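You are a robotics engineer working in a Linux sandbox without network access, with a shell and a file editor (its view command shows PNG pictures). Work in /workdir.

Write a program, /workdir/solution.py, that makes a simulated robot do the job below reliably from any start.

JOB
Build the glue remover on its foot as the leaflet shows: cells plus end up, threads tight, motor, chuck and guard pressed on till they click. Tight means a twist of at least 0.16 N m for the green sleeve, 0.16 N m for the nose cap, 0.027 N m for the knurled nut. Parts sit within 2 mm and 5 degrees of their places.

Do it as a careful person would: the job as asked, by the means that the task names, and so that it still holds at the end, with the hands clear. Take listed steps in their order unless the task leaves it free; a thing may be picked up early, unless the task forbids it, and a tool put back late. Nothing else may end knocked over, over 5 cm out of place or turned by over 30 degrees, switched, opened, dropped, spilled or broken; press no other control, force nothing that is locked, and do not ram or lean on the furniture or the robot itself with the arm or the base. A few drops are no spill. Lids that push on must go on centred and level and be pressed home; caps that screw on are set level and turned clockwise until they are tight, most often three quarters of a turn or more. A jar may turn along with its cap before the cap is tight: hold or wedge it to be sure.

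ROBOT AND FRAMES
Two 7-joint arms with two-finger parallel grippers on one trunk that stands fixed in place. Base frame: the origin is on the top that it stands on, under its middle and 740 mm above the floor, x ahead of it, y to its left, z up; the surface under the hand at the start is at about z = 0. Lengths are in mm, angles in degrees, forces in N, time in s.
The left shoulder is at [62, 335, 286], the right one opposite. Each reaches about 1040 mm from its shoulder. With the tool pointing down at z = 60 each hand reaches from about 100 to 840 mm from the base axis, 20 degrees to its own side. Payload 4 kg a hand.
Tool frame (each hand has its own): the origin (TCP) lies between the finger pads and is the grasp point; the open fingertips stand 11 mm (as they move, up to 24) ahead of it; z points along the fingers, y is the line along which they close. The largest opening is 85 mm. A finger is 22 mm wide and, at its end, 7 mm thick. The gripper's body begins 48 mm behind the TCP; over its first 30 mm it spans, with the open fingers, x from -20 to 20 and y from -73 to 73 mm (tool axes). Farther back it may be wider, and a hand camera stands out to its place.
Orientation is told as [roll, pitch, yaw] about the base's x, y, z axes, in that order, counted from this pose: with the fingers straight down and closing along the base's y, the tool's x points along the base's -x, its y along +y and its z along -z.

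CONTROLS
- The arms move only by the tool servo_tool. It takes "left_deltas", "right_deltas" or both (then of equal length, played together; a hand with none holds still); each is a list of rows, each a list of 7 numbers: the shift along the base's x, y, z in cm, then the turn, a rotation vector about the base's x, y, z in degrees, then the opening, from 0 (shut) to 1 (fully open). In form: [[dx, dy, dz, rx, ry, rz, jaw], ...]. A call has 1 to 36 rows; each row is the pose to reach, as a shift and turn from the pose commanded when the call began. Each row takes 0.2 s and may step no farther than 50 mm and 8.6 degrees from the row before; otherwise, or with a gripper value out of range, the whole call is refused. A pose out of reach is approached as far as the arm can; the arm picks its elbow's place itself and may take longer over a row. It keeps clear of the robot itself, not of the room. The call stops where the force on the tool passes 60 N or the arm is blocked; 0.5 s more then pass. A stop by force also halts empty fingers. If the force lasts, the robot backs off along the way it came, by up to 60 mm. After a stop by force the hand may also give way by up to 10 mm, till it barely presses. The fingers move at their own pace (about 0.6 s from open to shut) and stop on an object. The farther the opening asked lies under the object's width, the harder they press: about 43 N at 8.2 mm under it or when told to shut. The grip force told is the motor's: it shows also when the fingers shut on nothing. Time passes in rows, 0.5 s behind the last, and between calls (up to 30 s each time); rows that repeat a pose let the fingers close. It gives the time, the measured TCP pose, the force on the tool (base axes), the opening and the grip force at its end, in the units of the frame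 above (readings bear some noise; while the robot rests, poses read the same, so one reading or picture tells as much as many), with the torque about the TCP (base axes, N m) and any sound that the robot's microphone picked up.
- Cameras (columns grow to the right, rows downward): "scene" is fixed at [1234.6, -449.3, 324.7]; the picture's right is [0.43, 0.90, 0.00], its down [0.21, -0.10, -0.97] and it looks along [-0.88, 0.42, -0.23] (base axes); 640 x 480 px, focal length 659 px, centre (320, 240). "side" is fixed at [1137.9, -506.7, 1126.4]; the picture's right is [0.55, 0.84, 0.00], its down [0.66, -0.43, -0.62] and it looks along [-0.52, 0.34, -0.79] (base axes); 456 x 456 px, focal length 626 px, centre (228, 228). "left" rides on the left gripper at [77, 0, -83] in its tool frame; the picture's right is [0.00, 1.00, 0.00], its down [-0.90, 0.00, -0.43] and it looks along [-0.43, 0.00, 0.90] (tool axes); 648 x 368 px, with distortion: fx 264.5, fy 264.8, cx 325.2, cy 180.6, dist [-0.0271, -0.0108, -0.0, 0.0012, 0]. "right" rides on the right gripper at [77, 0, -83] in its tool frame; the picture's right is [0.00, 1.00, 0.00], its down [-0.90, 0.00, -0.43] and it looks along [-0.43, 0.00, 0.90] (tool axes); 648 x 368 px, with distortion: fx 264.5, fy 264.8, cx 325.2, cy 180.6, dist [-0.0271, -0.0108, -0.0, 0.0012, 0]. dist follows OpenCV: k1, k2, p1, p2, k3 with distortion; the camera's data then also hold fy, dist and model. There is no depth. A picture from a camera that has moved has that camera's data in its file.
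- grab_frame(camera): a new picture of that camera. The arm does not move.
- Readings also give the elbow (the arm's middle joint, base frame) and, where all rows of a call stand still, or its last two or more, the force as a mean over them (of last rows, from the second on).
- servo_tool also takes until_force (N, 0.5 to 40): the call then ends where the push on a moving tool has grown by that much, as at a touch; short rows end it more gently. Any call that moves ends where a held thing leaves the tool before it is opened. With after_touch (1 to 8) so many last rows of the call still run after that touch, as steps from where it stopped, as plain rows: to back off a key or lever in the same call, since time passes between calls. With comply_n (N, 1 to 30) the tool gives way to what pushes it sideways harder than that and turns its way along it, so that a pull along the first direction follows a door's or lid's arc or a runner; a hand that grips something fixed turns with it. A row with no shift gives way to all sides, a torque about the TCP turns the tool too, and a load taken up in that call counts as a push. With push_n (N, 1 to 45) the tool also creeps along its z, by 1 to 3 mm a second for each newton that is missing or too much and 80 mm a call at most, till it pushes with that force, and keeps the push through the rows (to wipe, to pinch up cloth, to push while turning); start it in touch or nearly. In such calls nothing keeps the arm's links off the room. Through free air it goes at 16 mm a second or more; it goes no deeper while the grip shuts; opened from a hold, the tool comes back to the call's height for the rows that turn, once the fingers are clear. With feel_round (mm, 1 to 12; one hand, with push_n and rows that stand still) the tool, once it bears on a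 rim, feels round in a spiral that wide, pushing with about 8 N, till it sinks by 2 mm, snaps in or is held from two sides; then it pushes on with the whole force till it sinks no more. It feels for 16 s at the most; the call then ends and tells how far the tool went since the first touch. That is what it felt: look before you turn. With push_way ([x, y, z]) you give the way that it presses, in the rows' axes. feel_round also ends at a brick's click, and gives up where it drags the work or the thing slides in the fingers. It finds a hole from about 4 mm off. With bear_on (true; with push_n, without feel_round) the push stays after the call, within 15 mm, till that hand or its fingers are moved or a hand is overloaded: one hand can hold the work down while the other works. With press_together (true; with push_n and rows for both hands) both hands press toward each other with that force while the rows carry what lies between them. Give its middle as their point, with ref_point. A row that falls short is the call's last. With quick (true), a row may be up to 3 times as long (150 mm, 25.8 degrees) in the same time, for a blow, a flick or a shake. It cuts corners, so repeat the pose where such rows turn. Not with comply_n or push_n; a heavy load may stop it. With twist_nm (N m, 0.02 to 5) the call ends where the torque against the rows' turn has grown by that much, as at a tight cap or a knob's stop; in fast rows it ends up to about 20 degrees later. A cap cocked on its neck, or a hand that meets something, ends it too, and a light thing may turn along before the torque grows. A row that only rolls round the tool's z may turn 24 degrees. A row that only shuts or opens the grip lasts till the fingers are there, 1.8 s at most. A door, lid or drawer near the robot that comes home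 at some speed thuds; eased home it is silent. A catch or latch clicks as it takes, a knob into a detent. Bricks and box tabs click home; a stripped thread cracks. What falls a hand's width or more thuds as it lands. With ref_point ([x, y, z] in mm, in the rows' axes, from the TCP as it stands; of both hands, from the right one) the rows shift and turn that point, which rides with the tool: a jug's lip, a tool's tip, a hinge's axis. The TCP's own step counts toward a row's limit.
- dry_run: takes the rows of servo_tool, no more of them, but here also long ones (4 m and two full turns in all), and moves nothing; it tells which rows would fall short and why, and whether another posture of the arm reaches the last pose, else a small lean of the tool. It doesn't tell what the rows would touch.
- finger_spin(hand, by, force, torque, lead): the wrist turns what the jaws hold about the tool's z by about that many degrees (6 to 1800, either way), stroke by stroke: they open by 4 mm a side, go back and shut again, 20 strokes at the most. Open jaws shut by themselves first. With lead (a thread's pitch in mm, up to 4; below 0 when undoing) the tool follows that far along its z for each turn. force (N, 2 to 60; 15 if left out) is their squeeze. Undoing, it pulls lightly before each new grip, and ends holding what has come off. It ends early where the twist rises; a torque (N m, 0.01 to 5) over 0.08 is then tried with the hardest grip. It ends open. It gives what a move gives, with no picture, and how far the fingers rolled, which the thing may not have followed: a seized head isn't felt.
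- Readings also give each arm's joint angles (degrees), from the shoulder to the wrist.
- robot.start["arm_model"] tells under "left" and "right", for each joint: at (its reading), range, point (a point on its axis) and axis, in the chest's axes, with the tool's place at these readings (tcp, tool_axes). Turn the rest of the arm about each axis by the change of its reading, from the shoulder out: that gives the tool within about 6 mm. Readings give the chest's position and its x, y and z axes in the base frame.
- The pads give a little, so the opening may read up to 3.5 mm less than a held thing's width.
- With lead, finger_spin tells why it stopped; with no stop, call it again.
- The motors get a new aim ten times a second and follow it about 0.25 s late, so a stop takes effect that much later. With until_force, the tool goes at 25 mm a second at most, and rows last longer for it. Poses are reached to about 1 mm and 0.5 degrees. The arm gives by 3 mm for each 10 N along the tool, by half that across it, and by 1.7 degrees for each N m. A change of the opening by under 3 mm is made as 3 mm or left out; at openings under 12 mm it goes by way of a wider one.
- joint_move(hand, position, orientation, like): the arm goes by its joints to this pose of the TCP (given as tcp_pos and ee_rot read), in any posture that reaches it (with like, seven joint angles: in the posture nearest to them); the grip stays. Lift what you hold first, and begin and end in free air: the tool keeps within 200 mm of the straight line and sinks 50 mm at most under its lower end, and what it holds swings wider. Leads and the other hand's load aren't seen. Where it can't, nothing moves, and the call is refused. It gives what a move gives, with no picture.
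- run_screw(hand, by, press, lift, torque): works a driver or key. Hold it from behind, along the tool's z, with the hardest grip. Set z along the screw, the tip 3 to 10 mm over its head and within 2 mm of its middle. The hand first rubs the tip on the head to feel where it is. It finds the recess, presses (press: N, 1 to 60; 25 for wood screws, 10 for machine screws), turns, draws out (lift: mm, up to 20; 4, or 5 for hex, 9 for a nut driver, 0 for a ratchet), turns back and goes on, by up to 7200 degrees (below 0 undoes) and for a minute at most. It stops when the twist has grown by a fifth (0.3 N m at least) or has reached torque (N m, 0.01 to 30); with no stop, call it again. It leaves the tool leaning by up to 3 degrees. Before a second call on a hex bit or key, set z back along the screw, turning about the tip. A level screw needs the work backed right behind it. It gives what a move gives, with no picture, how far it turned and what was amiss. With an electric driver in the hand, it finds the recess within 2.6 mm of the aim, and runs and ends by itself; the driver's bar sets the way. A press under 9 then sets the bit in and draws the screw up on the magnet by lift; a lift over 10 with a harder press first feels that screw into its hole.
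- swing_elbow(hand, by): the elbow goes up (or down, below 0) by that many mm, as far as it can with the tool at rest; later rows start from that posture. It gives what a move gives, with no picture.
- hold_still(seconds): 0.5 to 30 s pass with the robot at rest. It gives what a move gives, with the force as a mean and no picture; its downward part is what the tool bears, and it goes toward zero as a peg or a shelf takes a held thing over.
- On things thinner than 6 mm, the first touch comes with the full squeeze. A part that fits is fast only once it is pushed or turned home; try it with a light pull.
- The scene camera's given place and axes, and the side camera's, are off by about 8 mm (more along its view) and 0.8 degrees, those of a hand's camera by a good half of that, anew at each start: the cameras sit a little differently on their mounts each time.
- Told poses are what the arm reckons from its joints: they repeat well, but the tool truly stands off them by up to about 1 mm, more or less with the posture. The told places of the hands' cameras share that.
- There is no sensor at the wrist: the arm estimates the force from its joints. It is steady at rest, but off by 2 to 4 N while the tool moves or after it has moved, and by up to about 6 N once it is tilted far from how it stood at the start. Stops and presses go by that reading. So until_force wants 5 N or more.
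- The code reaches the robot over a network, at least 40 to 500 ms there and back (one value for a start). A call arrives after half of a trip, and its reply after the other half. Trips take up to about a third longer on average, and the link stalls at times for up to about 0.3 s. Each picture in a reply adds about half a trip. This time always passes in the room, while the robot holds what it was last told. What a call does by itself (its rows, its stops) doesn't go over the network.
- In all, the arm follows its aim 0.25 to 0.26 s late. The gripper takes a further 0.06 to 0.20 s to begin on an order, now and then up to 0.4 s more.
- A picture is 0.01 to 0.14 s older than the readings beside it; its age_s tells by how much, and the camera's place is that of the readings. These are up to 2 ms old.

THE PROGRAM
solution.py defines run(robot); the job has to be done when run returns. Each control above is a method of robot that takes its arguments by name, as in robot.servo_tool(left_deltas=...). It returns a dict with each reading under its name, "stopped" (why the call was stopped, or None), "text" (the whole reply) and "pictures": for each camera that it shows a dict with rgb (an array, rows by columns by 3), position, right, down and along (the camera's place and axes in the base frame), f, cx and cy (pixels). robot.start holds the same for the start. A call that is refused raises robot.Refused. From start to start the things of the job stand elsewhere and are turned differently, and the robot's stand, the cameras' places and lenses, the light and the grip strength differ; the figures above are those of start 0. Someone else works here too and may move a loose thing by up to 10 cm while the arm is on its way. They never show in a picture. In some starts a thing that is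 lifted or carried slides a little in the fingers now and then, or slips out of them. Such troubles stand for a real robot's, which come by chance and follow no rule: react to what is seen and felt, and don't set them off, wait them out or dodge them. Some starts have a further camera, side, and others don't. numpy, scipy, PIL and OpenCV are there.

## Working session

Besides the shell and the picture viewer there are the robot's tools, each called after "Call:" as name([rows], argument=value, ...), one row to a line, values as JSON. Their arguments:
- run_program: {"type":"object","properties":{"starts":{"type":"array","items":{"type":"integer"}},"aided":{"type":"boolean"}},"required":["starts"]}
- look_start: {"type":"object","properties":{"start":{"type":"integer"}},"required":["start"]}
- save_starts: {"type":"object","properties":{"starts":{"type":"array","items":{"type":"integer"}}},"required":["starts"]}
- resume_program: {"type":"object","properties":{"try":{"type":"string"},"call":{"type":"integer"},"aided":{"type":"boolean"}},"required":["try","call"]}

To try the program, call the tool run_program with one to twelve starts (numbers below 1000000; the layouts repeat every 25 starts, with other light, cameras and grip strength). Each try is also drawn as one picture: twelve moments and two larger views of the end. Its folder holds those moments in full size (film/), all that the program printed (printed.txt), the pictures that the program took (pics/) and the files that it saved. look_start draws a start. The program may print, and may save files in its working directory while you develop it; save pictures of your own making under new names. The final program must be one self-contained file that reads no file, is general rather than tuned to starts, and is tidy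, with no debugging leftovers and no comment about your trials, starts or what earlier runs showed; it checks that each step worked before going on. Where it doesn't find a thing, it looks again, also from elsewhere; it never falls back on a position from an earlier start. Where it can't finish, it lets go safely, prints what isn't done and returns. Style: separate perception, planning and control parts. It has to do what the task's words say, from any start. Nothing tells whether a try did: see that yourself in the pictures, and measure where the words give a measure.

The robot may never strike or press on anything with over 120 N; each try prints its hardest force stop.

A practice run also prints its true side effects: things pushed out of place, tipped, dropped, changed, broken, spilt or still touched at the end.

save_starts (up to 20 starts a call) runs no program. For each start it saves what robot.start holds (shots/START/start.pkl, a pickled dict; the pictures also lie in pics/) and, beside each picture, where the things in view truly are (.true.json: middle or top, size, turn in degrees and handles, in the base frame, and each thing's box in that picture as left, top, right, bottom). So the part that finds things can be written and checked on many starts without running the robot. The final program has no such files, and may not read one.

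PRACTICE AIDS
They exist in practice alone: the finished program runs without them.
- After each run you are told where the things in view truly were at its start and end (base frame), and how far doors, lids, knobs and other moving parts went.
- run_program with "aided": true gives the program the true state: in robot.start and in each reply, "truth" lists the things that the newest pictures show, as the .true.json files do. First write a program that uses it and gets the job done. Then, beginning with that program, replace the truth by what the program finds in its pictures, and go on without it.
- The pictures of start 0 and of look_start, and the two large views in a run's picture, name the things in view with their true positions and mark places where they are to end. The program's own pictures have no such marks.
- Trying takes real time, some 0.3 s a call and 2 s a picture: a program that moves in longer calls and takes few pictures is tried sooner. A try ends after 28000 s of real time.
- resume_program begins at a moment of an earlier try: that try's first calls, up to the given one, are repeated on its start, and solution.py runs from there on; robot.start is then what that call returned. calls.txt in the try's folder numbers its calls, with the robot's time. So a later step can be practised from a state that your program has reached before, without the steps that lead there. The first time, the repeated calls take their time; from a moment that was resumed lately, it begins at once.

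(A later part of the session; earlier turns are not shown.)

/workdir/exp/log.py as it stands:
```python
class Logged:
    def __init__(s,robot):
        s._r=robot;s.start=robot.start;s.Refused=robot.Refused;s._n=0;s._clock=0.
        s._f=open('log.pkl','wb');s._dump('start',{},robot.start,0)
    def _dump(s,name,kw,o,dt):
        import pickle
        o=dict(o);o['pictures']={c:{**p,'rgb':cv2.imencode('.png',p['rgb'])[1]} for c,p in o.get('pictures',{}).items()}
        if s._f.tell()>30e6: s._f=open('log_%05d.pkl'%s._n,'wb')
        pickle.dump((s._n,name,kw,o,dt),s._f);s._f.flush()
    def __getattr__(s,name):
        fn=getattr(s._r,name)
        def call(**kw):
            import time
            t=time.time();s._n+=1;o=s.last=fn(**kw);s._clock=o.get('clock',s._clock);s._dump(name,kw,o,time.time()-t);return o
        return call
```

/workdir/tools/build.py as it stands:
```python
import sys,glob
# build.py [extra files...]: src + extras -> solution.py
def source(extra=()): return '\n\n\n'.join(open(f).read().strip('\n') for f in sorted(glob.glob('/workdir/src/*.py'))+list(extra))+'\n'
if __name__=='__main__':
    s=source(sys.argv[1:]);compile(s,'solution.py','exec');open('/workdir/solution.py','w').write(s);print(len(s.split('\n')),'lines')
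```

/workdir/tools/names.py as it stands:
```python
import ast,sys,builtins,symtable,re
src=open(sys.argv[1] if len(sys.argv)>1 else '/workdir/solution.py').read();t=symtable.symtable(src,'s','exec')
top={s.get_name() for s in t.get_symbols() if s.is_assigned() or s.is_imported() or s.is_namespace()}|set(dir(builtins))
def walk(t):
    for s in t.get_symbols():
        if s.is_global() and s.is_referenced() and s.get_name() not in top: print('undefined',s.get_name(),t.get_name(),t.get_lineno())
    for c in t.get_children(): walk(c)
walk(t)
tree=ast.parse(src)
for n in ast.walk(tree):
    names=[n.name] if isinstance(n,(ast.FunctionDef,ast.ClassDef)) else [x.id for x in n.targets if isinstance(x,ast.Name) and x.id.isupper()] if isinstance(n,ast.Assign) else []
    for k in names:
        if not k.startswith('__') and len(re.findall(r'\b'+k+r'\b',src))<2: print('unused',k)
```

```bash
cd /workdir && cat src/70_control.py src/80_looking.py
```

```text
# ======================================================================================
# Control: one arm with its hand and camera
# ======================================================================================

class Setback(Exception):
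    """A step didn't work; it may be tried again."""


class NoWay(Setback):
    """An arm can't get to where it is wanted."""


class Lost(Setback):
    """A part is nowhere to be seen."""


class Arm:
    OPEN = 85.0
    GIVE = 0.55  # mm for each N on the tool

    def __init__(self, robot, side):
        self.robot, self.side = robot, side
        self.chain, self.snapped, self.pairs, self.drift = Chain(robot.start, side), False, [], np.zeros(3)
        self._read(robot.start)
        self.aim, self.opening = self.pose, min(self.width, self.OPEN)
        self._match(robot.start["pictures"][side])
        self.mount, self.foot, self.failed_checks = Pose(), None, 0
        self.mat = mat_tint(robot.start["pictures"][side]["rgb"])

    def _read(self, reply):
        def reading(name):
            return np.array(reply[self.side + "_" + name], float)

        self.reply = reply
        self.pose = Pose(reading("tcp_pos") + self.drift,
                         Rotation.from_euler("xyz", reading("ee_rot"), degrees=True).as_matrix() @ TOOL_DOWN)
        self.q, self.force, self.width = reading("joint angles"), reading("wrist_force"), float(reading("grip_width"))
        self.snapped |= any(sound in str(reply.get("heard")) for sound in ("snap", "click"))

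    def _match(self, picture):
        """Learn from one more picture how the told poses of the tool and of its camera go together."""
        self.pairs.append((self.pose.shifted(-self.drift), told_pose(picture)))
        self.told_camera, drift = match_frames(self.pairs)
        self.pose, self.aim = self.pose.shifted(drift - self.drift), self.aim.shifted(drift - self.drift)
        self.drift = drift

    @property
    def camera(self):
        """The camera's pose in the tool frame."""
        return self.told_camera @ self.mount

    def said(self, word):
        return word in self.reply["text"]

    def view_of(self, picture):
        view = View(picture, self.mount, width=self.width, mat=self.mat)
        view.tool = view.told @ self.told_camera.inv()
        return view

    def look(self):
        picture = self.robot.grab_frame(camera=self.side)["pictures"][self.side]
        self._match(picture)
        return self.view_of(picture)

    def play(self, poses, opening=None, **options):
        """Send these poses as rows. Returns why the arm stopped early, or None."""
        self.opening = self.opening if opening is None else float(np.clip(opening, 0, self.OPEN))
        for first in range(0, len(poses), 36):
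            batch = poses[first:first + 36]
            rows = [[*map(float, (pose.p - self.aim.p) / 10), *map(float, rotvec(pose.R @ self.aim.R.T)),
                     self.opening / self.OPEN] for pose in batch]
            self._read(self.robot.servo_tool(**{self.side + "_deltas": rows}, **options))
            stopped = self.reply["stopped"] or ("out of reach" if self.said("out of reach") else None)
            if self.said("lies on the row's line"):
                way = [self.aim, *batch]
                self.aim = min((a.toward(b, share) for a, b in zip(way, batch) for share in np.linspace(0, 1, 11)),
                               key=lambda pose: sum(pose.gap(self.pose)))
            else:
                self.aim = self.pose if stopped or "push_n" in options else batch[-1]
            if stopped:
                return stopped
        return None

    def move(self, *goals, step=30.0, turn_step=6.0, rest=0, opening=None, **options):
        """Go through the goals in straight lines, then rest for some rows."""
        poses, last = [], self.aim
        for goal in goals:
            distance, angle = last.gap(goal)
            count = int(max(1, np.ceil(distance / step), np.ceil(angle / turn_step)))
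            poses += [last.toward(goal, (k + 1) / count) for k in range(count)]
            last = goal
        return self.play(poses + [last] * rest, opening, **options)

    def grip(self, opening):
        self.play([self.aim] * 3, opening)
        return self.width

    def sink(self, depth, step, force):
        """Go straight down, in rows of this length, until the tool touches. Tells whether it did."""
        return self.move(self.aim.shifted(-Z * depth), step=step, until_force=force) is not None

    def align(self, point, target):
        """Correct the aim until a point in the tool frame stands over the target."""
        for _ in range(3):
            miss = (target - self.pose(point)) * [1, 1, 0]
            if norm(miss) < 0.35:
                break
            self.play([self.aim.shifted(0.8 * miss)] * 2)

    def push(self, force, poses=None, **options):
        """Press straight down with a force, while going through these poses."""
        self.play(poses or [self.aim] * 6, push_n=float(np.clip(force, 2, 45)), push_way=[0, 0, -1], **options)

    def spin(self, by, thread):
        """Turn what is between the fingers. Gives how far they rolled and whether it is tight."""
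        self._read(self.robot.finger_spin(hand=self.side, by=by, force=thread.squeeze, torque=thread.torque,
                                          lead=float(np.copysign(thread.pitch, by))))
        self.aim, self.opening = self.pose, min(self.width, self.OPEN)
        return float(self.reply.get("fingers rolled", 0.0)), "torque asked" in str(self.reply["stopped"])

    def joint_move(self, q):
        pose = self.chain.pose(q)
        self._read(self.robot.joint_move(hand=self.side, position=pose.p.tolist(),
                                         orientation=angles_of(pose.R @ TOOL_DOWN), like=q.tolist()))
        self.aim = self.pose if self.reply["stopped"] else pose.shifted(self.drift)
        if self.reply["stopped"]:
            raise Setback("the %s arm was stopped on its way: %s" % (self.side, self.reply["stopped"]))

    def follow(self, route):
        """Go through postures, in joint moves short enough for the tool to stay near their chord."""
        route = list(route)
        while route:
            p = self.chain.forward(np.linspace(self.q, route[0], 13))[0]
            bows = norm(p - np.linspace(p[0], p[-1], 13)).max() > 110 or p[:, 2].min() < p[[0, -1], 2].min() - 25
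            try:
                if not bows:
                    self.joint_move(route[0])
                    route.pop(0)
                    continue
            except self.robot.Refused as refusal:
                if np.abs(route[0] - self.q).max() < 8:
                    raise Setback("a joint move of the %s arm was refused: %s" % (self.side, refusal))
            route.insert(0, (self.q + route[0]) / 2)
# ======================================================================================
# Control: both arms, getting about and looking
# ======================================================================================

class Crew:
    """The two arms. One works at a time, while the other is parked."""

    SURVEY = [(-280, -130), (0, -130), (280, -130), (280, 110), (0, 110), (-280, 110)]
    OUTSKIRTS = [(x, y) for x in (-520, -330, -110, 110, 330, 520) for y in (-260, -30, 200)]

    def __init__(self, robot):
        self.arms = {side: Arm(robot, side) for side in ("left", "right")}
        views = [self.arms[name].view_of(picture) if name in self.arms else View(picture)
                 for name, picture in robot.start["pictures"].items()]
        self.scene = Scene(*self._spot_foot(views), [arm.chain.shoulder for arm in self.arms.values()])
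        self.parking = {arm: parking_posture(arm.chain, self.scene.walls()) for arm in self.arms.values()}
        self.arm = self.main = max(self.arms.values(), key=self._elbow_room)

    def _spot_foot(self, views):
        """Search these views for the foot, and more from above if need be. Gives all views and its pose."""
        grid, more = plan_grid(Pose(), (100, -450), (900, 450)), self._look_round()
        fits = [search_foot(view, grid) for view in views]
        while max(score for score, _ in fits) < 0.48 and (view := next(more, None)):
            views.append(view)
            fits.append(search_foot(view, grid))
        score, foot = max(fits, key=lambda fit: fit[0])
        if score < 0.35:
            raise Setback("the foot is not in sight")
        return views, foot

    def _look_round(self):
        """Pictures to all sides from the raised hands."""
        for arm in self.arms.values():
            arm.move(arm.aim.shifted(Z * max(420 - arm.aim.p[2], 0)))
            for roll in np.sign(arm.q[6]) * np.array([135, 45, -45, -135]):
                arm.joint_move(np.r_[arm.q[:6], roll])
                yield arm.look()

    def _elbow_room(self, arm):
        normal, offset = self.scene.walls()[0]
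        shoulder = arm.chain.shoulder
        return min(offset - normal @ shoulder, 400) - abs(norm((self.scene.foot.p - shoulder)[:2]) - 470)

    def other(self, arm):
        return self.arms["left" if arm.side == "right" else "right"]

    # ---- getting about

    def obstacles(self, arm, but=None, parked=True):
        other = self.other(arm)
        points = [pose(shape.bounds) for shape, pose in self.scene.things(but)]
        if not self.scene.loose and self.scene.block is None:
            points.append(plan_grid(self.scene.foot, (-400, -300), (400, 300))[::8, ::8].reshape(-1, 3) + Z * 50)
        return Obstacles(arm.chain, self.scene.walls(), balls_of(other.chain, self.parking[other] if parked else other.q),
                         np.vstack(points))

    def workers(self, but=None):
        """Both arms as the planner needs them; a change of arms costs extra."""
        return [Worker(arm.side, self.obstacles(arm, but), arm.q,
                       1.5 * (arm is not self.main) + 0.5 * (arm is not self.arm) + 3.0 * arm.failed_checks)
                for arm in (self.main, self.other(self.main))]

    def rise(self, load=None):
        """Lift the hand straight up until it is clear of the things."""
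        arm, obstacles = self.arm, self.obstacles(self.arm)
        for _ in range(6):
            if obstacles.arm_gap(arm.q, load=load)[0] >= min(5.0, obstacles.arm_gap(arm.q, with_hand=False)[0]):
                break
            arm.move(arm.aim.shifted(Z * 35), step=12)

    def go(self, postures, load=None):
        """Move to the first of these postures that there is a way to."""
        self.rise(load)
        obstacles = self.obstacles(self.arm, parked=False)
        for q in postures[:5]:
            route = obstacles.route(self.arm.q, q, load)
            if route is not None:
                return self.arm.follow(route)
        raise NoWay("the %s arm finds no way there" % self.arm.side)

    def park(self, arm):
        if np.abs(arm.q - self.parking[arm])[:6].max() > 8:
            working, self.arm = self.arm, arm
            self.go([np.r_[self.parking[arm][:6], arm.q[6].clip(-120, 120)]])
            self.arm = working

    def use(self, side=None):
        """Make this, or the main arm, the working arm, and give it."""
        arm = self.arms[side] if side else self.main
        self.park(self.other(arm))
        self.arm = arm
        if arm.foot is None and not self.calibrate(arm):
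            arm.failed_checks, self.main = arm.failed_checks + 1, self.other(arm)
            if self.main.foot is not None:
                self.use()
            raise Setback("the %s camera could not be checked against the foot" % arm.side)
        self.scene.rebase(arm.foot)
        return arm

    # ---- looking

    def view_options(self, arm, target, distance, slant, earlier=(), but=None, along=None):
        """Ranked postures for a clear view of the target, unlike the earlier ones. A part that lies
        along a line is best seen end on, but a slender one from the side."""
        options = []
        for stretch in (1.0, 1.25, 1.6):
            poses, directions = viewpoints(arm.camera, target, distance * stretch)
            costs = np.abs(np.degrees(np.arccos(-directions[:, 2].clip(-1, 1))) - slant) / 30 + 3 * (stretch - 1)
            for view in earlier:
                before = unit(target - view.camera.p)
                costs += 3 * np.maximum(0, 1 - norm(directions - before) / 0.75)
                if but is not None and but.slender and along is None:
                    costs += 2.5 * np.abs(unit(directions[:, :2]) @ unit(before[:2]))
            if along is not None:
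                aligned = np.abs(directions @ along)
                costs += 2.5 * aligned if but.slender else 2 * np.maximum(0, 0.5 - aligned)
            sight = target - directions[:, None] * np.linspace(12, distance, 30)[:, None]
            for shape, pose in self.scene.things(but):
                costs += 4 * shape.contains(pose.local(sight)).any(1)
            options += rated_postures(self.obstacles(arm), arm.q, poses, costs)
            if options and min(cost for cost, _ in options) < 2.5:
                break
        return sorted(options, key=lambda option: option[0])

    def observe(self, *aim, **details):
        """A picture as view_options describes it, by the working arm if that can get a good one."""
        options = self.view_options(self.arm, *aim, **details)
        if self.arm.foot is not None and (not options or options[0][0] > 4):
            other = self.other(self.arm)
            others = self.view_options(other, *aim, **details)
            extra = (0.5 if other is self.main else 2.5) + 3.0 * other.failed_checks
            if others and (not options or others[0][0] + extra < options[0][0]):
                self.use(other.side)
                options = self.view_options(self.arm, *aim, **details)
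        if self.arm.opening < 60:
            self.rise()
            self.arm.grip(Arm.OPEN)
        self.go([q for _, q in options])
        return self.arm.look()

    def calibrate(self, arm):
        """Learn how the camera sits on the hand and where the foot is, from the foot's screws. Tells whether it worked."""
        scene, views, sightings = self.scene, [], []
        for count, (distance, slant) in enumerate([(300, 0), (185, 25), (185, 25), (185, 25), (185, 42), (185, 25)] * 2):
            view = self.observe(scene.foot(Z * 32), distance, slant, views[1:][-2:])
            views.append(view)
            if count == 0:
                arm.mat = view.mat = mat_tint(view.rgb)
            tower = scene.tower()[1:]
            score, seen = fit_foot_freely(view, scene.foot, tower)
            if score < 0.4:
                continue
            sightings += [(view, index, pixel) for index, pixel in screw_pixels(view, seen, tower)]
            if len(sightings) >= 3:
                arm.mount, foot, miss = solve_mount(sightings, scene.foot)
                view.camera = view.told @ arm.mount
                if self.other(arm).foot is None:
                    scene.foot = foot
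                if count >= 5 and len(sightings) >= 18 and miss < 0.6:
                    arm.foot, arm.failed_checks = foot, 0
                    return True
        return False

    def overviews(self, places, distance, slant):
        """Pictures of these places on the table, as far as the arms can get them."""
        view = None
        for place in places:
            try:
                again = view is not None and norm((view.at_height(view.centre, 0) - place)[:2]) < 60
                view = self.observe(place * [1, 1, 0], distance, 25 if again else slant, [view] if again else [])
                yield place, view
            except Setback as setback:
                print("No picture of one place:", setback)

    def survey(self):
        """Look over the whole table."""
        scene = self.scene
        views = [view for _, view in self.overviews([scene.foot([x, y, 0]) for x, y in self.SURVEY], 330, 0)]
        score, leaflet = search_leaflet(views, scene.foot)
        if score > 0.7:
            scene.leaflet = leaflet
        ratings = scene.update(views, plan_grid(scene.foot, (-500, -340), (500, 330)))
        for part, score in ratings.items():
            if score < 0.3 or part not in scene.loose or part.stand and not scene.on_stand(part, scene.loose[part], scene.block):
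                scene.loose.pop(part, None)
                self.find(part)

    def examine(self, part):
        """Look closely at a loose part, until its pose is sure. Tells whether it was there."""
        scene, views = self.scene, []
        if part not in scene.loose:
            return False
        for _ in range(7):
            believed = scene.loose[part]
            target, along = believed(part.shape.middle), believed.axis if lies(believed) else None
            slant = 42 if along is not None or len(views) > 1 else 0 if part.keyed and not views else 25
            try:
                views.append(self.observe(target, 165, slant, views, part, along))
            except NoWay:
                scene.rule_out(part, believed)
                return False
            if len(views) < 2:
                continue
            scene.follow_block(views, scene.grid_round(target, 230))
            believed = scene.loose[part]
            scene.forget(part)
            if not scene.on_tower(part, believed):
                scene.search(part, views, scene.grid_round(target, 70), believed, scene.SURE)
            score, pose, lead = scene.identify(part, views, scene.loose.pop(part, believed))
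            if score > (scene.LIKELY if len(views) < 4 else scene.SURE - 0.05):
                scene.loose[part] = pose
                askew = part.leans(pose) or scene.on_tower(part, pose)
                if score > scene.SURE and lead > 0.06 and len(views) >= 2 + askew or len(views) >= 4:
                    scene.update(views, scene.grid_round(target, 150))
                    scene.loose[part] = pose
                    scene.sharpen_round(part, views)
                    return True
            else:
                scene.rule_out(part, believed)
                if scene.search(part, views[-1:], scene.grid_round(target, 150)) < scene.SURE:
                    break
                views = views[-1:]
        scene.forget(part)
        return False

    def find(self, part):
        """Find a loose part and take its exact pose; search the table if it isn't where it was."""
        scene = self.scene
        last = scene.loose[part].p if part in scene.loose else scene.last_seen.get(part, scene.foot([0, -200, 0]))
        if part not in scene.loose and part not in scene.last_seen and part.stand and scene.block is not None:
            scene.loose[part] = scene.block @ Pose(part.stand)
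        if self.examine(part) or self._spot(part, [last, last], 300, 0, 0.12):
            return
        if norm((last - scene.foot.p)[:2]) < 120:
            scene.loose[part] = scene.seat(part, part.heights.lodged + 6)
            if self.examine(part):
                return
        for places, distance, slant in ((self.SURVEY, 300, 0), (self.OUTSKIRTS, 230, 25)):
            places = sorted((scene.foot([x, y, 0]) for x, y in places), key=lambda p: norm(p - last))
            if self._spot(part, places, distance, slant, scene.LIKELY):
                return
        scene.ruled_out.clear()
        raise Lost("the %s is nowhere to be seen" % part.name)

    def trace_strays(self, parts):
        """Look where those of these parts were last that have dropped out of sight, so that the hands keep off them."""
        for part in parts:
            if self.scene.pose_of(part) is None and part in self.scene.last_seen:
                self._spot(part, [self.scene.last_seen[part]], 300, 0, self.scene.LIKELY)

    def _spot(self, part, places, distance, slant, least):
        """Search pictures of these places for a part, and examine what looks like it. Tells whether it was found."""
        scene = self.scene
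        for place, view in self.overviews(places, distance, slant):
            grid = scene.grid_round(place, distance)
            scene.update([view], grid)
            for _ in range(2):
                if (part in scene.loose or scene.search(part, [view], grid, least=least) > least) and self.examine(part):
                    return True
        return False

    def inspect(self, part):
        """Measure a part on the tower from two sides, and forget it if it isn't there."""
        scene, views, heights = self.scene, [], part.heights
        for _ in range(4):
            target = scene.built[part](Z * max(part.height - 15, part.height / 2))
            view = self.observe(target, 150 + part.shape.reach, 42, views, part)
            view.camera = view.camera.shifted(-scene.misplacement(view, part, [(part.shape, scene.built[part])]))
            views.append(view)
            if len(views) >= 2:
                highest = heights.caught if len(views) == 2 else heights.entry
                score, pose = scene.measure(part, views, np.arange(heights.seat, highest + 3, 2.5))
                if score > (0.1 if part.slender else 0.25):
                    upside_down = part.shape is CELL and plus_end_lead(views, pose, scene.tower(part)) < -0.2
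                    scene.built[part] = part.reversed(pose) if upside_down else pose
                    return True
        scene.forget(part)
        return False
```

```bash
cd /workdir && python3 tools/bm.py 059_136 | head -50; cat exp/trace.py; cat tools/t.sh; cat tools/bm.py
```

```text
059_136 [(68, 0), (88, 0), (127, 1), (166, 2), (197, 3), (232, 4), (261, 5), (317, 6), (375, 6), (398, 7), (441, 8), (506, 8), (629, 9), (659, 10), (706, 10), (717, 10), (726, 10), (735, 10), (744, 10), (753, 10), (762, 10), (771, 10), (780, 10), (789, 10), (798, 10), (807, 10), (816, 10), (825, 10)]
import time as _time, pickle as _pickle, traceback as _tb, builtins as _b, base64 as _b64
RESUME = globals().get('RESUME')
_T = {'f': None, 'depth': 0, 'robot': None}
def _fmt(a):
    if isinstance(a, Part): return a.name
    if isinstance(a, Pose): return '%r/ax%s/y%.1f' % (a, np.round(a.axis, 3).tolist(), a.yaw)
    if isinstance(a, Carry): return 'Carry(%.2f %s w%.1f open%s grasp%s goal%s above%s over%s)' % (a.cost, a.side, a.width, np.round(a.opening,1).tolist(), _fmt(a.grasp), _fmt(a.goal), np.round(a.above).astype(int).tolist(), np.round(a.over).astype(int).tolist())
    if isinstance(a, (float, np.floating)): return '%.2f' % a
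    if isinstance(a, np.ndarray): return str(np.round(a, 2).tolist()) if a.size < 9 else 'arr%s' % (a.shape,)
    if isinstance(a, tuple) and len(a) < 5 and not isinstance(a, Worker): return '(' + ', '.join(map(_fmt, a)) + ')'
    if isinstance(a, (list, tuple)): return '[%d]' % len(a)
    if isinstance(a, (str, int, bool, np.bool_, np.integer)) or a is None: return str(a)
    if isinstance(a, Arm): return a.side
    return ''
def _note(*a):
    r = _T['robot']
    _T['f'].write('%4d %6.0f %s%s\n' % (r._n, r._clock, '  ' * _T['depth'], ' '.join(map(str, a)))); _T['f'].flush()
def print(*a):
    _note('PRINT', *a); _b.print('[%d]' % _T['robot']._n, *a)
def _trace(owner, name, enter=True, after=None):
    fn = owner[name] if isinstance(owner, dict) else getattr(owner, name)
    def w(*a, **k):
        head = '%s(%s)' % (name, ', '.join(filter(None, [_fmt(x) for x in a] + ['%s=%s' % (n, _fmt(x)) for n, x in k.items()])))
        if enter: _note('>', head)
        _T['depth'] += 1; t = _time.process_time()
        try: o = fn(*a, **k)
        finally: _T['depth'] -= 1
        t = _time.process_time() - t
        extra = after(a, o) if after else ''
        if not enter or o is not None or extra: _note('<' if enter else '=', name if enter else head, '->', _fmt(o), extra, '[%.1fs]' % t if t > 1.5 else '')
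        return o
    if isinstance(owner, dict): owner[name] = w
    else: setattr(owner, name, w)
def _arm(a, o):
    m = a[0]; return 'tcp%r F%s w%.1f %s' % (m.pose, np.round(m.force, 1).tolist(), m.width, m.reply.get('heard') or '')
def _loose(a, o):
    s = a[0].scene; return '\n' + '\n'.join('              %s %s' % (p.name, _fmt(q)) for p, q in s.loose.items()) + '\n              block %s leaflet %s' % (_fmt(s.block), _fmt(s.leaflet))
for n in ('build_next', 'clear_round_foot', 'move_aside', 'place', 'make_room', 'stand_clear', 'review', 'verify', 'take_off', 'sits', 'stack_stands'): _trace(Job, n)
for n in ('set_down', 'insert', '_feel_in', 'recover', '_stand_over', 'click', 'screw', 'unscrew', 'square_up', 'slide_block', '_draw_out'): _trace(Fitter, n)
_trace(Fitter, 'take', after=lambda a, o: 'held ' + _fmt(a[0].held) + ' planned ' + _fmt(a[2].grasp.inv()))
_trace(Crew, 'calibrate', after=lambda a, o: 'mount %s %s foot %s' % (a[1].mount, _fmt(rotvec(a[1].mount.R)), _fmt(a[1].foot)))
_trace(Crew, 'survey', after=_loose)
_trace(Crew, 'examine', after=lambda a, o: _fmt(a[0].scene.loose.get(a[1])))
_trace(Crew, 'inspect', after=lambda a, o: _fmt(a[0].scene.foot.inv() @ a[0].scene.built[a[1]]) if o else '')
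_trace(Crew, 'find')
for n in ('identify', 'misplacement', 'measure', 'rule_out'): _trace(Scene, n, False)
_trace(Scene, 'search', False, lambda a, o: _fmt(a[0].loose.get(a[1])))
for n in ('play', 'spin', 'joint_move'): _trace(Arm, n, False, _arm)
_trace(Arm, 'look', False)
for n in ('plan_toward_seat', 'plan_stand', 'fit_gripped', 'fit_held', 'fit_foot_freely'): _trace(globals(), n, False)
def _pack(x):
    if isinstance(x, Pose): return ('#pose', x.p.tolist(), x.R.tolist())
    if isinstance(x, Part): return ('#part', x.name)
    if isinstance(x, Shape): return ('#shape', next(k for k, v in globals().items() if v is x))
    if isinstance(x, np.ndarray): return ('#arr', x.tolist(), str(x.dtype))
    if isinstance(x, dict): return ('#dict', [(_pack(k), _pack(v)) for k, v in x.items()])
    if isinstance(x, (list, tuple, set)): return ('#' + type(x).__name__, [_pack(v) for v in x])
    return x.item() if isinstance(x, np.generic) else x
def _unpack(x):
    if not isinstance(x, tuple): return x
    k = x[0]
    if k == '#pose': return Pose(x[1], x[2])
    if k == '#part': return NAMED[x[1]]
    if k == '#shape': return globals()[x[1]]
    if k == '#arr': return np.array(x[1], x[2])
    if k == '#dict': return {_unpack(a): _unpack(b) for a, b in x[1]}
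    return {'#list': list, '#tuple': tuple, '#set': set}[k](_unpack(v) for v in x[1])
def _state(job):
    c = job.crew
    return _pack({'scene': vars(job.scene), 'done': job.done, 'more': (job.in_doubt, job.fitter.clicked, job.fitter.turned), 'main': c.main.side, 'arm': c.arm.side,
                  'arms': {s: {k: v for k, v in vars(a).items() if k not in ('robot', 'chain', 'reply')} for s, a in c.arms.items()},
                  'parking': {a.side: q for a, q in c.parking.items()},
                  'start': {k: _T['robot'].start[k] for k in ('arm_model', 'chest position', 'chest axes')}})
def _restore(robot, state):
    s = _unpack(state); job = Job.__new__(Job); c = Crew.__new__(Crew); c.scene = Scene.__new__(Scene); vars(c.scene).update(s['scene'])
    if robot is not None and hasattr(robot, '_r'): robot.start = {**robot.start, **s['start']}
    c.arms = {}
    for side, v in s['arms'].items():
        a = c.arms[side] = Arm.__new__(Arm); vars(a).update({'failed_checks': 0, 'pairs': [], 'drift': np.zeros(3), **v}); a.robot = robot; a.chain = Chain(s['start'], side)
    c.parking = {c.arms[k]: q for k, q in s['parking'].items()}; c.main, c.arm = c.arms[s['main']], c.arms[s['arm']]
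    job.robot, job.done, job.crew, job.scene, job.fitter = robot, s['done'], c, c.scene, Fitter(c)
    job.setbacks = job.dead_ends = 0; job.in_doubt, job.fitter.clicked, job.fitter.turned = s.get('more', (False, set(), job.fitter.turned))
    return job
_build_next = Job.build_next
def _saving(job):
    with open('states.pkl', 'ab') as f: _pickle.dump((_T['robot']._n, len(job.done), _state(job)), f)
    _note('=====', PARTS[len(job.done)].name)
    return _build_next(job)
Job.build_next = _saving
_run = run
def run(robot):
    global Job, RESUME
    if 'RESUMES' in globals():
        RESUME = min(RESUMES, key=lambda r: sum(norm(a['pose'].p - robot.start[h + '_tcp_pos']) for h, a in _unpack(r[1])['arms'].items()))
    robot = _T['robot'] = Logged(robot); _T['f'] = open('trace.txt', 'w')
    if RESUME:
        robot._n = RESUME[0]; job = _restore(robot, RESUME[1]); cls = Job
        with open('states.pkl', 'ab') as f: _pickle.dump((robot._n, len(job.done), RESUME[1]), f)
        def work():
            while len(job.done) < RESUME[2]: job.attempt(job.build_next)
        job.work = (lambda: experiment(job)) if 'experiment' in globals() else work; Job = lambda robot: job
    try: _run(robot)
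    except Exception:
        _note(_tb.format_exc()); _b.print(_tb.format_exc()[-900:])
    _b.print('clock %.0f calls %d cpu %.0f' % (robot._clock, robot._n, _time.process_time()))
#!/bin/sh
# t.sh RUN_START FROM TO [all]: compact trace
f=$(ls -d /workdir/runs/$(printf %03d ${1%_*})_start${1#*_})/trace.txt
awk -v a=${2:-0} -v b=${3:-99999} '$1+0>=a && $1+0<=b' $f | { if [ -z "$4" ]; then grep -v -e '= joint_move.*None tcp' -e '= look' -e '> find' -e '> examine' -e '> inspect' -e '> place' -e '> build_next' -e '= misplacement'; else cat; fi; } | sed -E 's/stopped in row ([0-9]+) \([a-z]+ hand\): the force on the tool changed.*tool got/TOUCH\1/; s/ -> None//; s/, None//; s/ +/ /g; s/ax\[-?0.0, -?0.0, 1.0\]/up/g; s/, /,/g; s/(right|left),//; s/until_force/uf/; s/,push_way=\[3\]//; s/,arr\([0-9,]*\)//; s/(plan_toward_seat\([^)]*\)) -> .*, ?(True|False)\)/\1 \2/' | cut -c1-${W:-210}
# bm.py RUN:CALL[:UNTIL] ... : dev build that can be resumed at any of these saved states (picked by the tools' places)
import sys,pickle,os;sys.path.insert(0,'/workdir/tools')
from rl import rundir
def states(n):
    f=open(rundir(n)+'/states.pkl','rb');S=[]
    while True:
        try:S.append(pickle.load(f))
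        except EOFError:return S
R=[]
for a in sys.argv[1:]:
    a=a.split(':');S=states(a[0])
    if len(a)==1: print(a[0],[(n,k) for n,k,s in S]);continue
    n,k,s=[e for e in S if e[0]<=int(a[1])][-1];R.append((n,s,int(a[2]) if len(a)>2 else 12));print(os.path.basename(rundir(a[0])),'call',n,'part',k)
if R:
    open('/tmp/resume.py','w').write('RESUMES=%r\n'%(R,));os.system('python3 tools/build.py /tmp/resume.py exp/log.py exp/trace.py '+os.environ.get('EXP',''))
```

```bash
cd /workdir && python3 tools/bm.py 059_136:317:8 && python3 tools/names.py
```

```text
3007 lines
059_start136 call 317 part 6
undefined experiment lambda 3002
```

Call:
resume_program(try="059_start136", call=317)

```text
start 136: the program ran to its end; ended at 1151 s after 148 calls; force stops 0; side effects: none; picture: runs/060_start136/film.png
truly, at the start (base frame, mm): purple cell middle [320.0, -50.0, 18.0], turned -79.0 degrees; purple cell middle [219.0, -190.0, 18.0], turned -114.0 degrees; contact bridge middle [454.0, -132.0, 8.0], turned 110.0 degrees; round board middle [506.0, -47.0, 27.0], turned 1.0 degrees; motor cup middle [228.0, -2.0, 8.0], turned -6.0 degrees; steel rod middle [666.0, -42.0, 28.0], turned 1.0 degrees; silver motor middle [359.0, -92.0, 14.0], turned 1.0 degrees; green sleeve middle [314.0, -209.0, 23.0], turned -4.0 degrees; nose cap middle [507.0, -242.0, 10.0], turned 21.0 degrees; brass chuck middle [751.0, -34.0, 6.0], turned -48.0 degrees; knurled nut middle [360.0, 35.0, 6.0], turned 11.0 degrees; rod guard middle [742.0, -101.0, 10.0], turned -176.0 degrees; leaflet middle [415.0, 225.0, 133.0], turned 19.0 degrees; parts block middle [581.0, -45.0, 13.0], turned 1.0 degrees
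truly, at the end (base frame, mm): purple cell middle [410.0, -35.0, 36.0], turned -84.0 degrees; purple cell middle [391.0, -35.0, 36.0], turned 76.0 degrees; contact bridge middle [400.0, -35.0, 57.0], turned 180.0 degrees; round board middle [400.0, -35.0, 59.0], turned 0.0 degrees; motor cup middle [400.0, -35.0, 66.0], turned 0.0 degrees; steel rod middle [666.0, -43.0, 28.0], turned 1.0 degrees; silver motor middle [400.0, -35.0, 95.0], turned -13.0 degrees; green sleeve middle [400.0, -35.0, 61.0], turned 45.0 degrees; nose cap middle [400.0, -35.0, 104.0], turned 30.0 degrees; brass chuck middle [751.0, -34.0, 6.0], turned -48.0 degrees; knurled nut middle [549.0, -144.0, 6.0], turned -25.0 degrees; rod guard middle [742.0, -101.0, 10.0], turned -176.0 degrees
[339] Setback: the green sleeve has slid in the fingers and has to be taken anew
[465] Not built: brass chuck, steel rod, knurled nut, rod guard
clock 1150 calls 465 cpu 48
```

```bash
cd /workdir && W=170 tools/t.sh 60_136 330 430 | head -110
```

```text
 330 690 = play([8],uf=7) tcp(330.8,-260.6,33.9) F[2.7,-2.0,1.4] w60.4 
 331 692 = play([3],0) tcp(331.1,-260.5,34.1) F[2.9,-2.0,2.1] w45.6 
 332 692 = fit_gripped(green sleeve,(284.2,-265.3,23.3)/ax[0.995,0.102,0.0]/y8.8,[0]) -> (-32.3,-0.1,35.5)/ax[0.827,-0.002,-0.562]/y-0.4 
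 333 694 = play([4]) tcp(331.3,-260.7,42.4) F[1.1,-1.0,-0.8] w45.6 
 334 696 = play([5]) tcp(331.4,-260.6,95.1) F[1.9,-1.4,-0.9] w45.6 
 334 696 < take held (-32.3,-0.1,35.5)/ax[0.827,-0.002,-0.562]/y-0.4 planned (-33.0,0.0,35.6)/ax[0.829,0.0,-0.559]/y-0.0 
 334 696 > insert()
 338 707 = play([2]) tcp(406.2,-43.9,191.8) F[0.9,0.6,0.4] w45.2 
 339 707 = fit_held(green sleeve,(-32.3,-0.1,35.5)/ax[0.827,-0.002,-0.562]/y-0.4) -> (-32.3,-0.6,45.9)/ax[0.663,0.003,-0.748]/y-0.3 
 339 707 PRINT Setback: the green sleeve has slid in the fingers and has to be taken anew
 339 707 > recover()
 339 707 > set_down((284.2,-265.3,23.3)/ax[0.995,0.102,0.0]/y8.8,[10.76,39.92,0.08,105.0,-3.2,69.0,-3.21],60.10)
 343 718 = fit_held(green sleeve,(-32.3,-0.6,45.9)/ax[0.663,0.003,-0.748]/y-0.3) -> (-32.3,-0.6,45.9)/ax[0.663,0.003,-0.748]/y-0.3 
 344 722 = play([13],uf=9) tcp(339.8,-260.2,34.3) F[1.8,0.3,-0.7] w45.2 
 345 725 = play([13],uf=5) -> TOUCH8 tcp(339.4,-260.3,28.8) F[1.2,-0.6,1.5] w45.2 
 346 726 = play([3],60.10) tcp(339.4,-260.3,28.8) F[1.1,-0.6,1.1] w60.0 
 347 728 = play([5]) tcp(340.1,-260.1,59.6) F[3.6,-0.2,0.6] w60.0 
 348 729 = play([3]) tcp(339.9,-260.2,93.9) F[1.3,-0.7,0.3] w60.0 
 348 729 ===== green sleeve
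 348 729 > review()
 348 729 > verify(motor)
 348 729 > sits(motor,67,3.70)
 353 737 = measure(motor,[2],[66.0,68.5,71.0]) -> (0.46,(401.0,-34.8,65.9)/ax[-0.003,-0.002,1.0]/y0.1) 
 353 737 < inspect -> True (0.7,-0.6,65.5)/ax[-0.003,-0.002,1.0]/y-0.0 [2.2s]
 353 737 < sits -> True [2.2s]
 353 737 < verify -> True [2.2s]
 359 747 = search(green sleeve,[2],(283.9,-265.5,23.3)/ax[0.995,0.102,0.0]/y8.8,0.33) -> 0.64 (286.1,-265.2,23.3)/ax[0.995,0.101,0.0]/y12.7 [1.5s]
 359 747 = identify(green sleeve,[2],(286.1,-265.2,23.3)/ax[0.995,0.101,0.0]/y12.7) -> (0.64,(286.1,-265.2,23.3)/ax[0.995,0.101,-0.0]/y-173.7,0.15) 
 359 747 < examine -> True (286.1,-265.2,23.3)/ax[0.995,0.101,-0.0]/y-173.7 [3.0s]
 359 747 = plan_toward_seat(green sleeve,[2],0.60,True) True 
 359 747 > take(green sleeve,Carry(2.52 right w46.1 open[60.1,60.1] grasp(-11.1,-0.0,47.3)/ax[0.829,0.0,-0.559]/y0.0 goal(400.2,-34.2,27.3)/up/y120.1 above[11,40,0,104,-3
 362 755 = play([3],60.10) tcp(334.1,-260.3,94.3) F[2.5,-1.6,0.2] w60.0 
 363 758 = play([8],uf=9) tcp(333.1,-260.6,56.3) F[0.2,-2.7,-0.6] w60.0 
 365 760 = play([8],uf=7) tcp(333.5,-260.5,33.9) F[0.6,-0.2,2.2] w60.0 
 366 762 = play([3],0) tcp(333.5,-260.6,33.9) F[1.1,0.4,1.2] w45.6 
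 367 762 = fit_gripped(green sleeve,(286.6,-265.1,23.3)/ax[0.995,0.097,0.0]/y5.4,[0]) -> (-32.3,-0.1,35.2)/ax[0.828,-0.003,-0.56]/y-0.5 
 368 763 = play([4]) tcp(333.6,-260.6,42.4) F[1.7,0.7,1.3] w45.6 
 369 765 = play([5]) tcp(333.7,-260.5,94.6) F[1.1,-1.3,-2.0] w45.6 
 369 765 < take held (-32.3,-0.1,35.2)/ax[0.828,-0.003,-0.56]/y-0.5 planned (-33.0,0.0,35.6)/ax[0.829,0.0,-0.559]/y0.0 
 369 765 > insert()
 373 776 = play([2]) tcp(406.1,-43.9,192.5) F[0.5,0.1,-0.1] w45.6 
 374 776 = fit_held(green sleeve,(-32.3,-0.1,35.2)/ax[0.828,-0.003,-0.56]/y-0.5) -> (-32.3,-0.1,35.2)/ax[0.828,-0.003,-0.56]/y-0.5 
 375 779 = play([4],uf=9) tcp(406.3,-44.6,174.1) F[1.4,-0.4,-0.6] w45.6 
 375 779 > _feel_in((400.5,-35.1,27.2)/up/y120.1)
 376 782 = play([13],uf=6) tcp(406.5,-44.0,125.8) F[1.3,1.4,2.6] w45.6 
 377 783 = play([2]) tcp(406.4,-45.1,125.9) F[1.2,2.2,2.4] w45.6 
 378 784 = play([2]) tcp(406.4,-43.9,125.6) F[1.0,0.9,1.8] w45.6 
 379 785 = play([2]) tcp(406.4,-45.1,125.5) F[1.1,1.1,1.5] w45.6 
 380 791 = play([30],uf=6) -> TOUCH26 tcp(405.8,-44.2,77.2) F[2.5,-0.6,1.9] w45.6 
 381 793 = play([6],push_n=9.50) tcp(406.1,-44.5,75.4) F[1.6,0.8,9.5] w45.6 
 381 793 < _feel_in -> True 
 382 795 = play([3],60.10) tcp(406.2,-44.6,75.4) F[2.1,0.4,0.8] w60.4 
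 383 796 = play([5]) tcp(405.8,-44.6,101.6) F[1.3,0.8,1.2] w60.4 
 383 796 > sits(green sleeve,27,3.70)
 384 799 = play([3]) tcp(406.1,-45.1,136.8) F[1.1,1.2,1.2] w60.4 
 385 800 = play([3]) tcp(405.8,-45.0,171.8) F[2.4,0.9,0.7] w60.4 
 391 813 = measure(green sleeve,[2],[22.0,24.5,27.0,29.5,32.0]) -> (0.57,(400.3,-34.5,27.2)/ax[0.001,-0.0,1.0]/y0.1) 
 391 813 < inspect -> True (0.0,-0.3,26.8)/ax[0.001,-0.0,1.0]/y0.0 [4.8s]
 391 813 < sits -> True [4.8s]
 391 813 > stack_stands()
 395 820 = measure(motor,[2],[66.0,68.5,71.0]) -> (0.49,(400.3,-34.7,66.4)/ax[-0.001,0.002,1.0]/y0.1) 
 395 820 < inspect -> True (0.1,-0.5,66.0)/ax[-0.001,0.002,1.0]/y0.0 [2.1s]
 395 820 < stack_stands -> True [2.1s]
 395 820 > screw(green sleeve)
 395 820 > _stand_over(green sleeve,64.00,46.10,58.10,90)
 395 820 = plan_stand([12],65.99,[2],90) -> (7,[40.78,26.6,0.0,96.91,0.01,56.49,-10.8]) 
 398 826 = play([3],58.10) tcp(400.9,-34.3,178.8) F[1.9,-0.7,0.3] w57.6 
 400 830 = play([13],uf=9) tcp(400.2,-34.0,117.1) F[2.3,-1.1,2.6] w57.6 
 400 830 < _stand_over -> (400.3,-34.1,112.3)/ax[0.0,0.0,-1.0]/y30.0 
 401 831 = play([3],uf=8) tcp(400.1,-34.1,112.4) F[2.8,-1.1,2.2] w57.6 
 402 867 = spin(540,[5]) -> (540.00,False) tcp(399.8,-34.9,109.7) F[3.0,0.6,1.7] w67.6 
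 403 913 = spin(540,[5]) -> (540.00,False) tcp(399.8,-33.5,107.6) F[2.6,0.5,0.5] w67.6 
 404 935 = spin(540,[5]) -> (11.00,True) tcp(400.4,-34.4,108.2) F[3.5,-1.6,2.0] w68.0 
 405 947 = spin(540,[5]) -> (1.00,True) tcp(400.3,-34.4,108.2) F[0.8,-0.9,3.3] w68.0 
 406 948 = play([5]) tcp(400.5,-34.5,138.0) F[0.4,-2.1,-0.9] w68.0 
 406 948 < screw -> True 
 406 948 > sits(green sleeve,22,2.60)
 407 951 = play([3]) tcp(400.3,-34.5,173.2) F[2.5,-1.0,1.3] w68.0 
 413 961 = measure(green sleeve,[2],[22.0,24.5,27.0,29.5,32.0]) -> (0.63,(400.4,-34.6,22.5)/ax[0.001,0.002,1.0]/y0.1) 
 413 961 < inspect -> True (0.1,-0.4,22.2)/ax[0.001,0.002,1.0]/y-0.0 [4.9s]
 413 961 < sits -> True [4.9s]
 413 961 ===== nose cap
 418 974 = search(nose cap,[2],(508.3,-242.2,0.3)/up/y0.1,0.33) -> 0.69 (508.0,-241.4,0.3)/up/y0.1 
 418 974 = identify(nose cap,[2],(508.0,-241.4,0.3)/up/y0.1) -> (0.69,(508.0,-241.4,0.3)/up/y-159.8,0.40) 
 418 974 < examine -> True (508.0,-241.4,0.3)/up/y-159.8 [2.2s]
 418 974 = plan_toward_seat(nose cap,[2],0.60,True) True 
 418 974 > take(nose cap,Carry(1.26 right w48.0 open[62.0,62.0] grasp(0.0,0.0,23.4)/ax[0.0,0.0,-1.0]/y-60.0 goal(400.2,-34.2,98.8)/up/y-149.9 above[11,36,0,102,0,42,129] 
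 420 978 = play([3],62.00) tcp(508.6,-241.4,84.0) F[1.8,-1.6,1.3] w61.9 
 421 981 = play([8],uf=9) tcp(507.9,-241.9,45.3) F[2.0,-1.2,2.5] w61.9 
 423 983 = play([8],uf=7) tcp(507.5,-241.8,23.2) F[1.2,-1.1,2.0] w61.9 
 424 985 = play([3],0) tcp(507.4,-241.9,23.4) F[1.0,-1.1,2.1] w48.1 
 425 985 = fit_gripped(nose cap,(507.7,-241.6,0.3)/up/y-159.8,[0]) -> (-0.1,-0.3,23.1)/ax[0.007,-0.001,-1.0]/y-60.0 
 426 986 = play([4]) tcp(507.6,-241.6,31.8) F[1.4,-1.2,1.2] w48.1 
 427 988 = play([5]) tcp(507.2,-241.5,83.9) F[3.4,-1.2,0.2] w48.1 
 427 988 < take held (-0.1,-0.3,23.1)/ax[0.007,-0.001,-1.0]/y-60.0 planned (0.0,0.0,23.4)/ax[0.0,0.0,-1.0]/y-60.0 
 427 988 > insert()
 429 992 = play([8]) tcp(400.8,-33.6,168.9) F[1.2,0.3,1.3] w48.1 
 430 992 = fit_held(nose cap,(-0.1,-0.3,23.1)/ax[0.007,-0.001,-1.0]/y-60.0) -> (-0.1,-0.3,23.1)/ax[0.007,-0.001,-1.0]/y-60.0 
```

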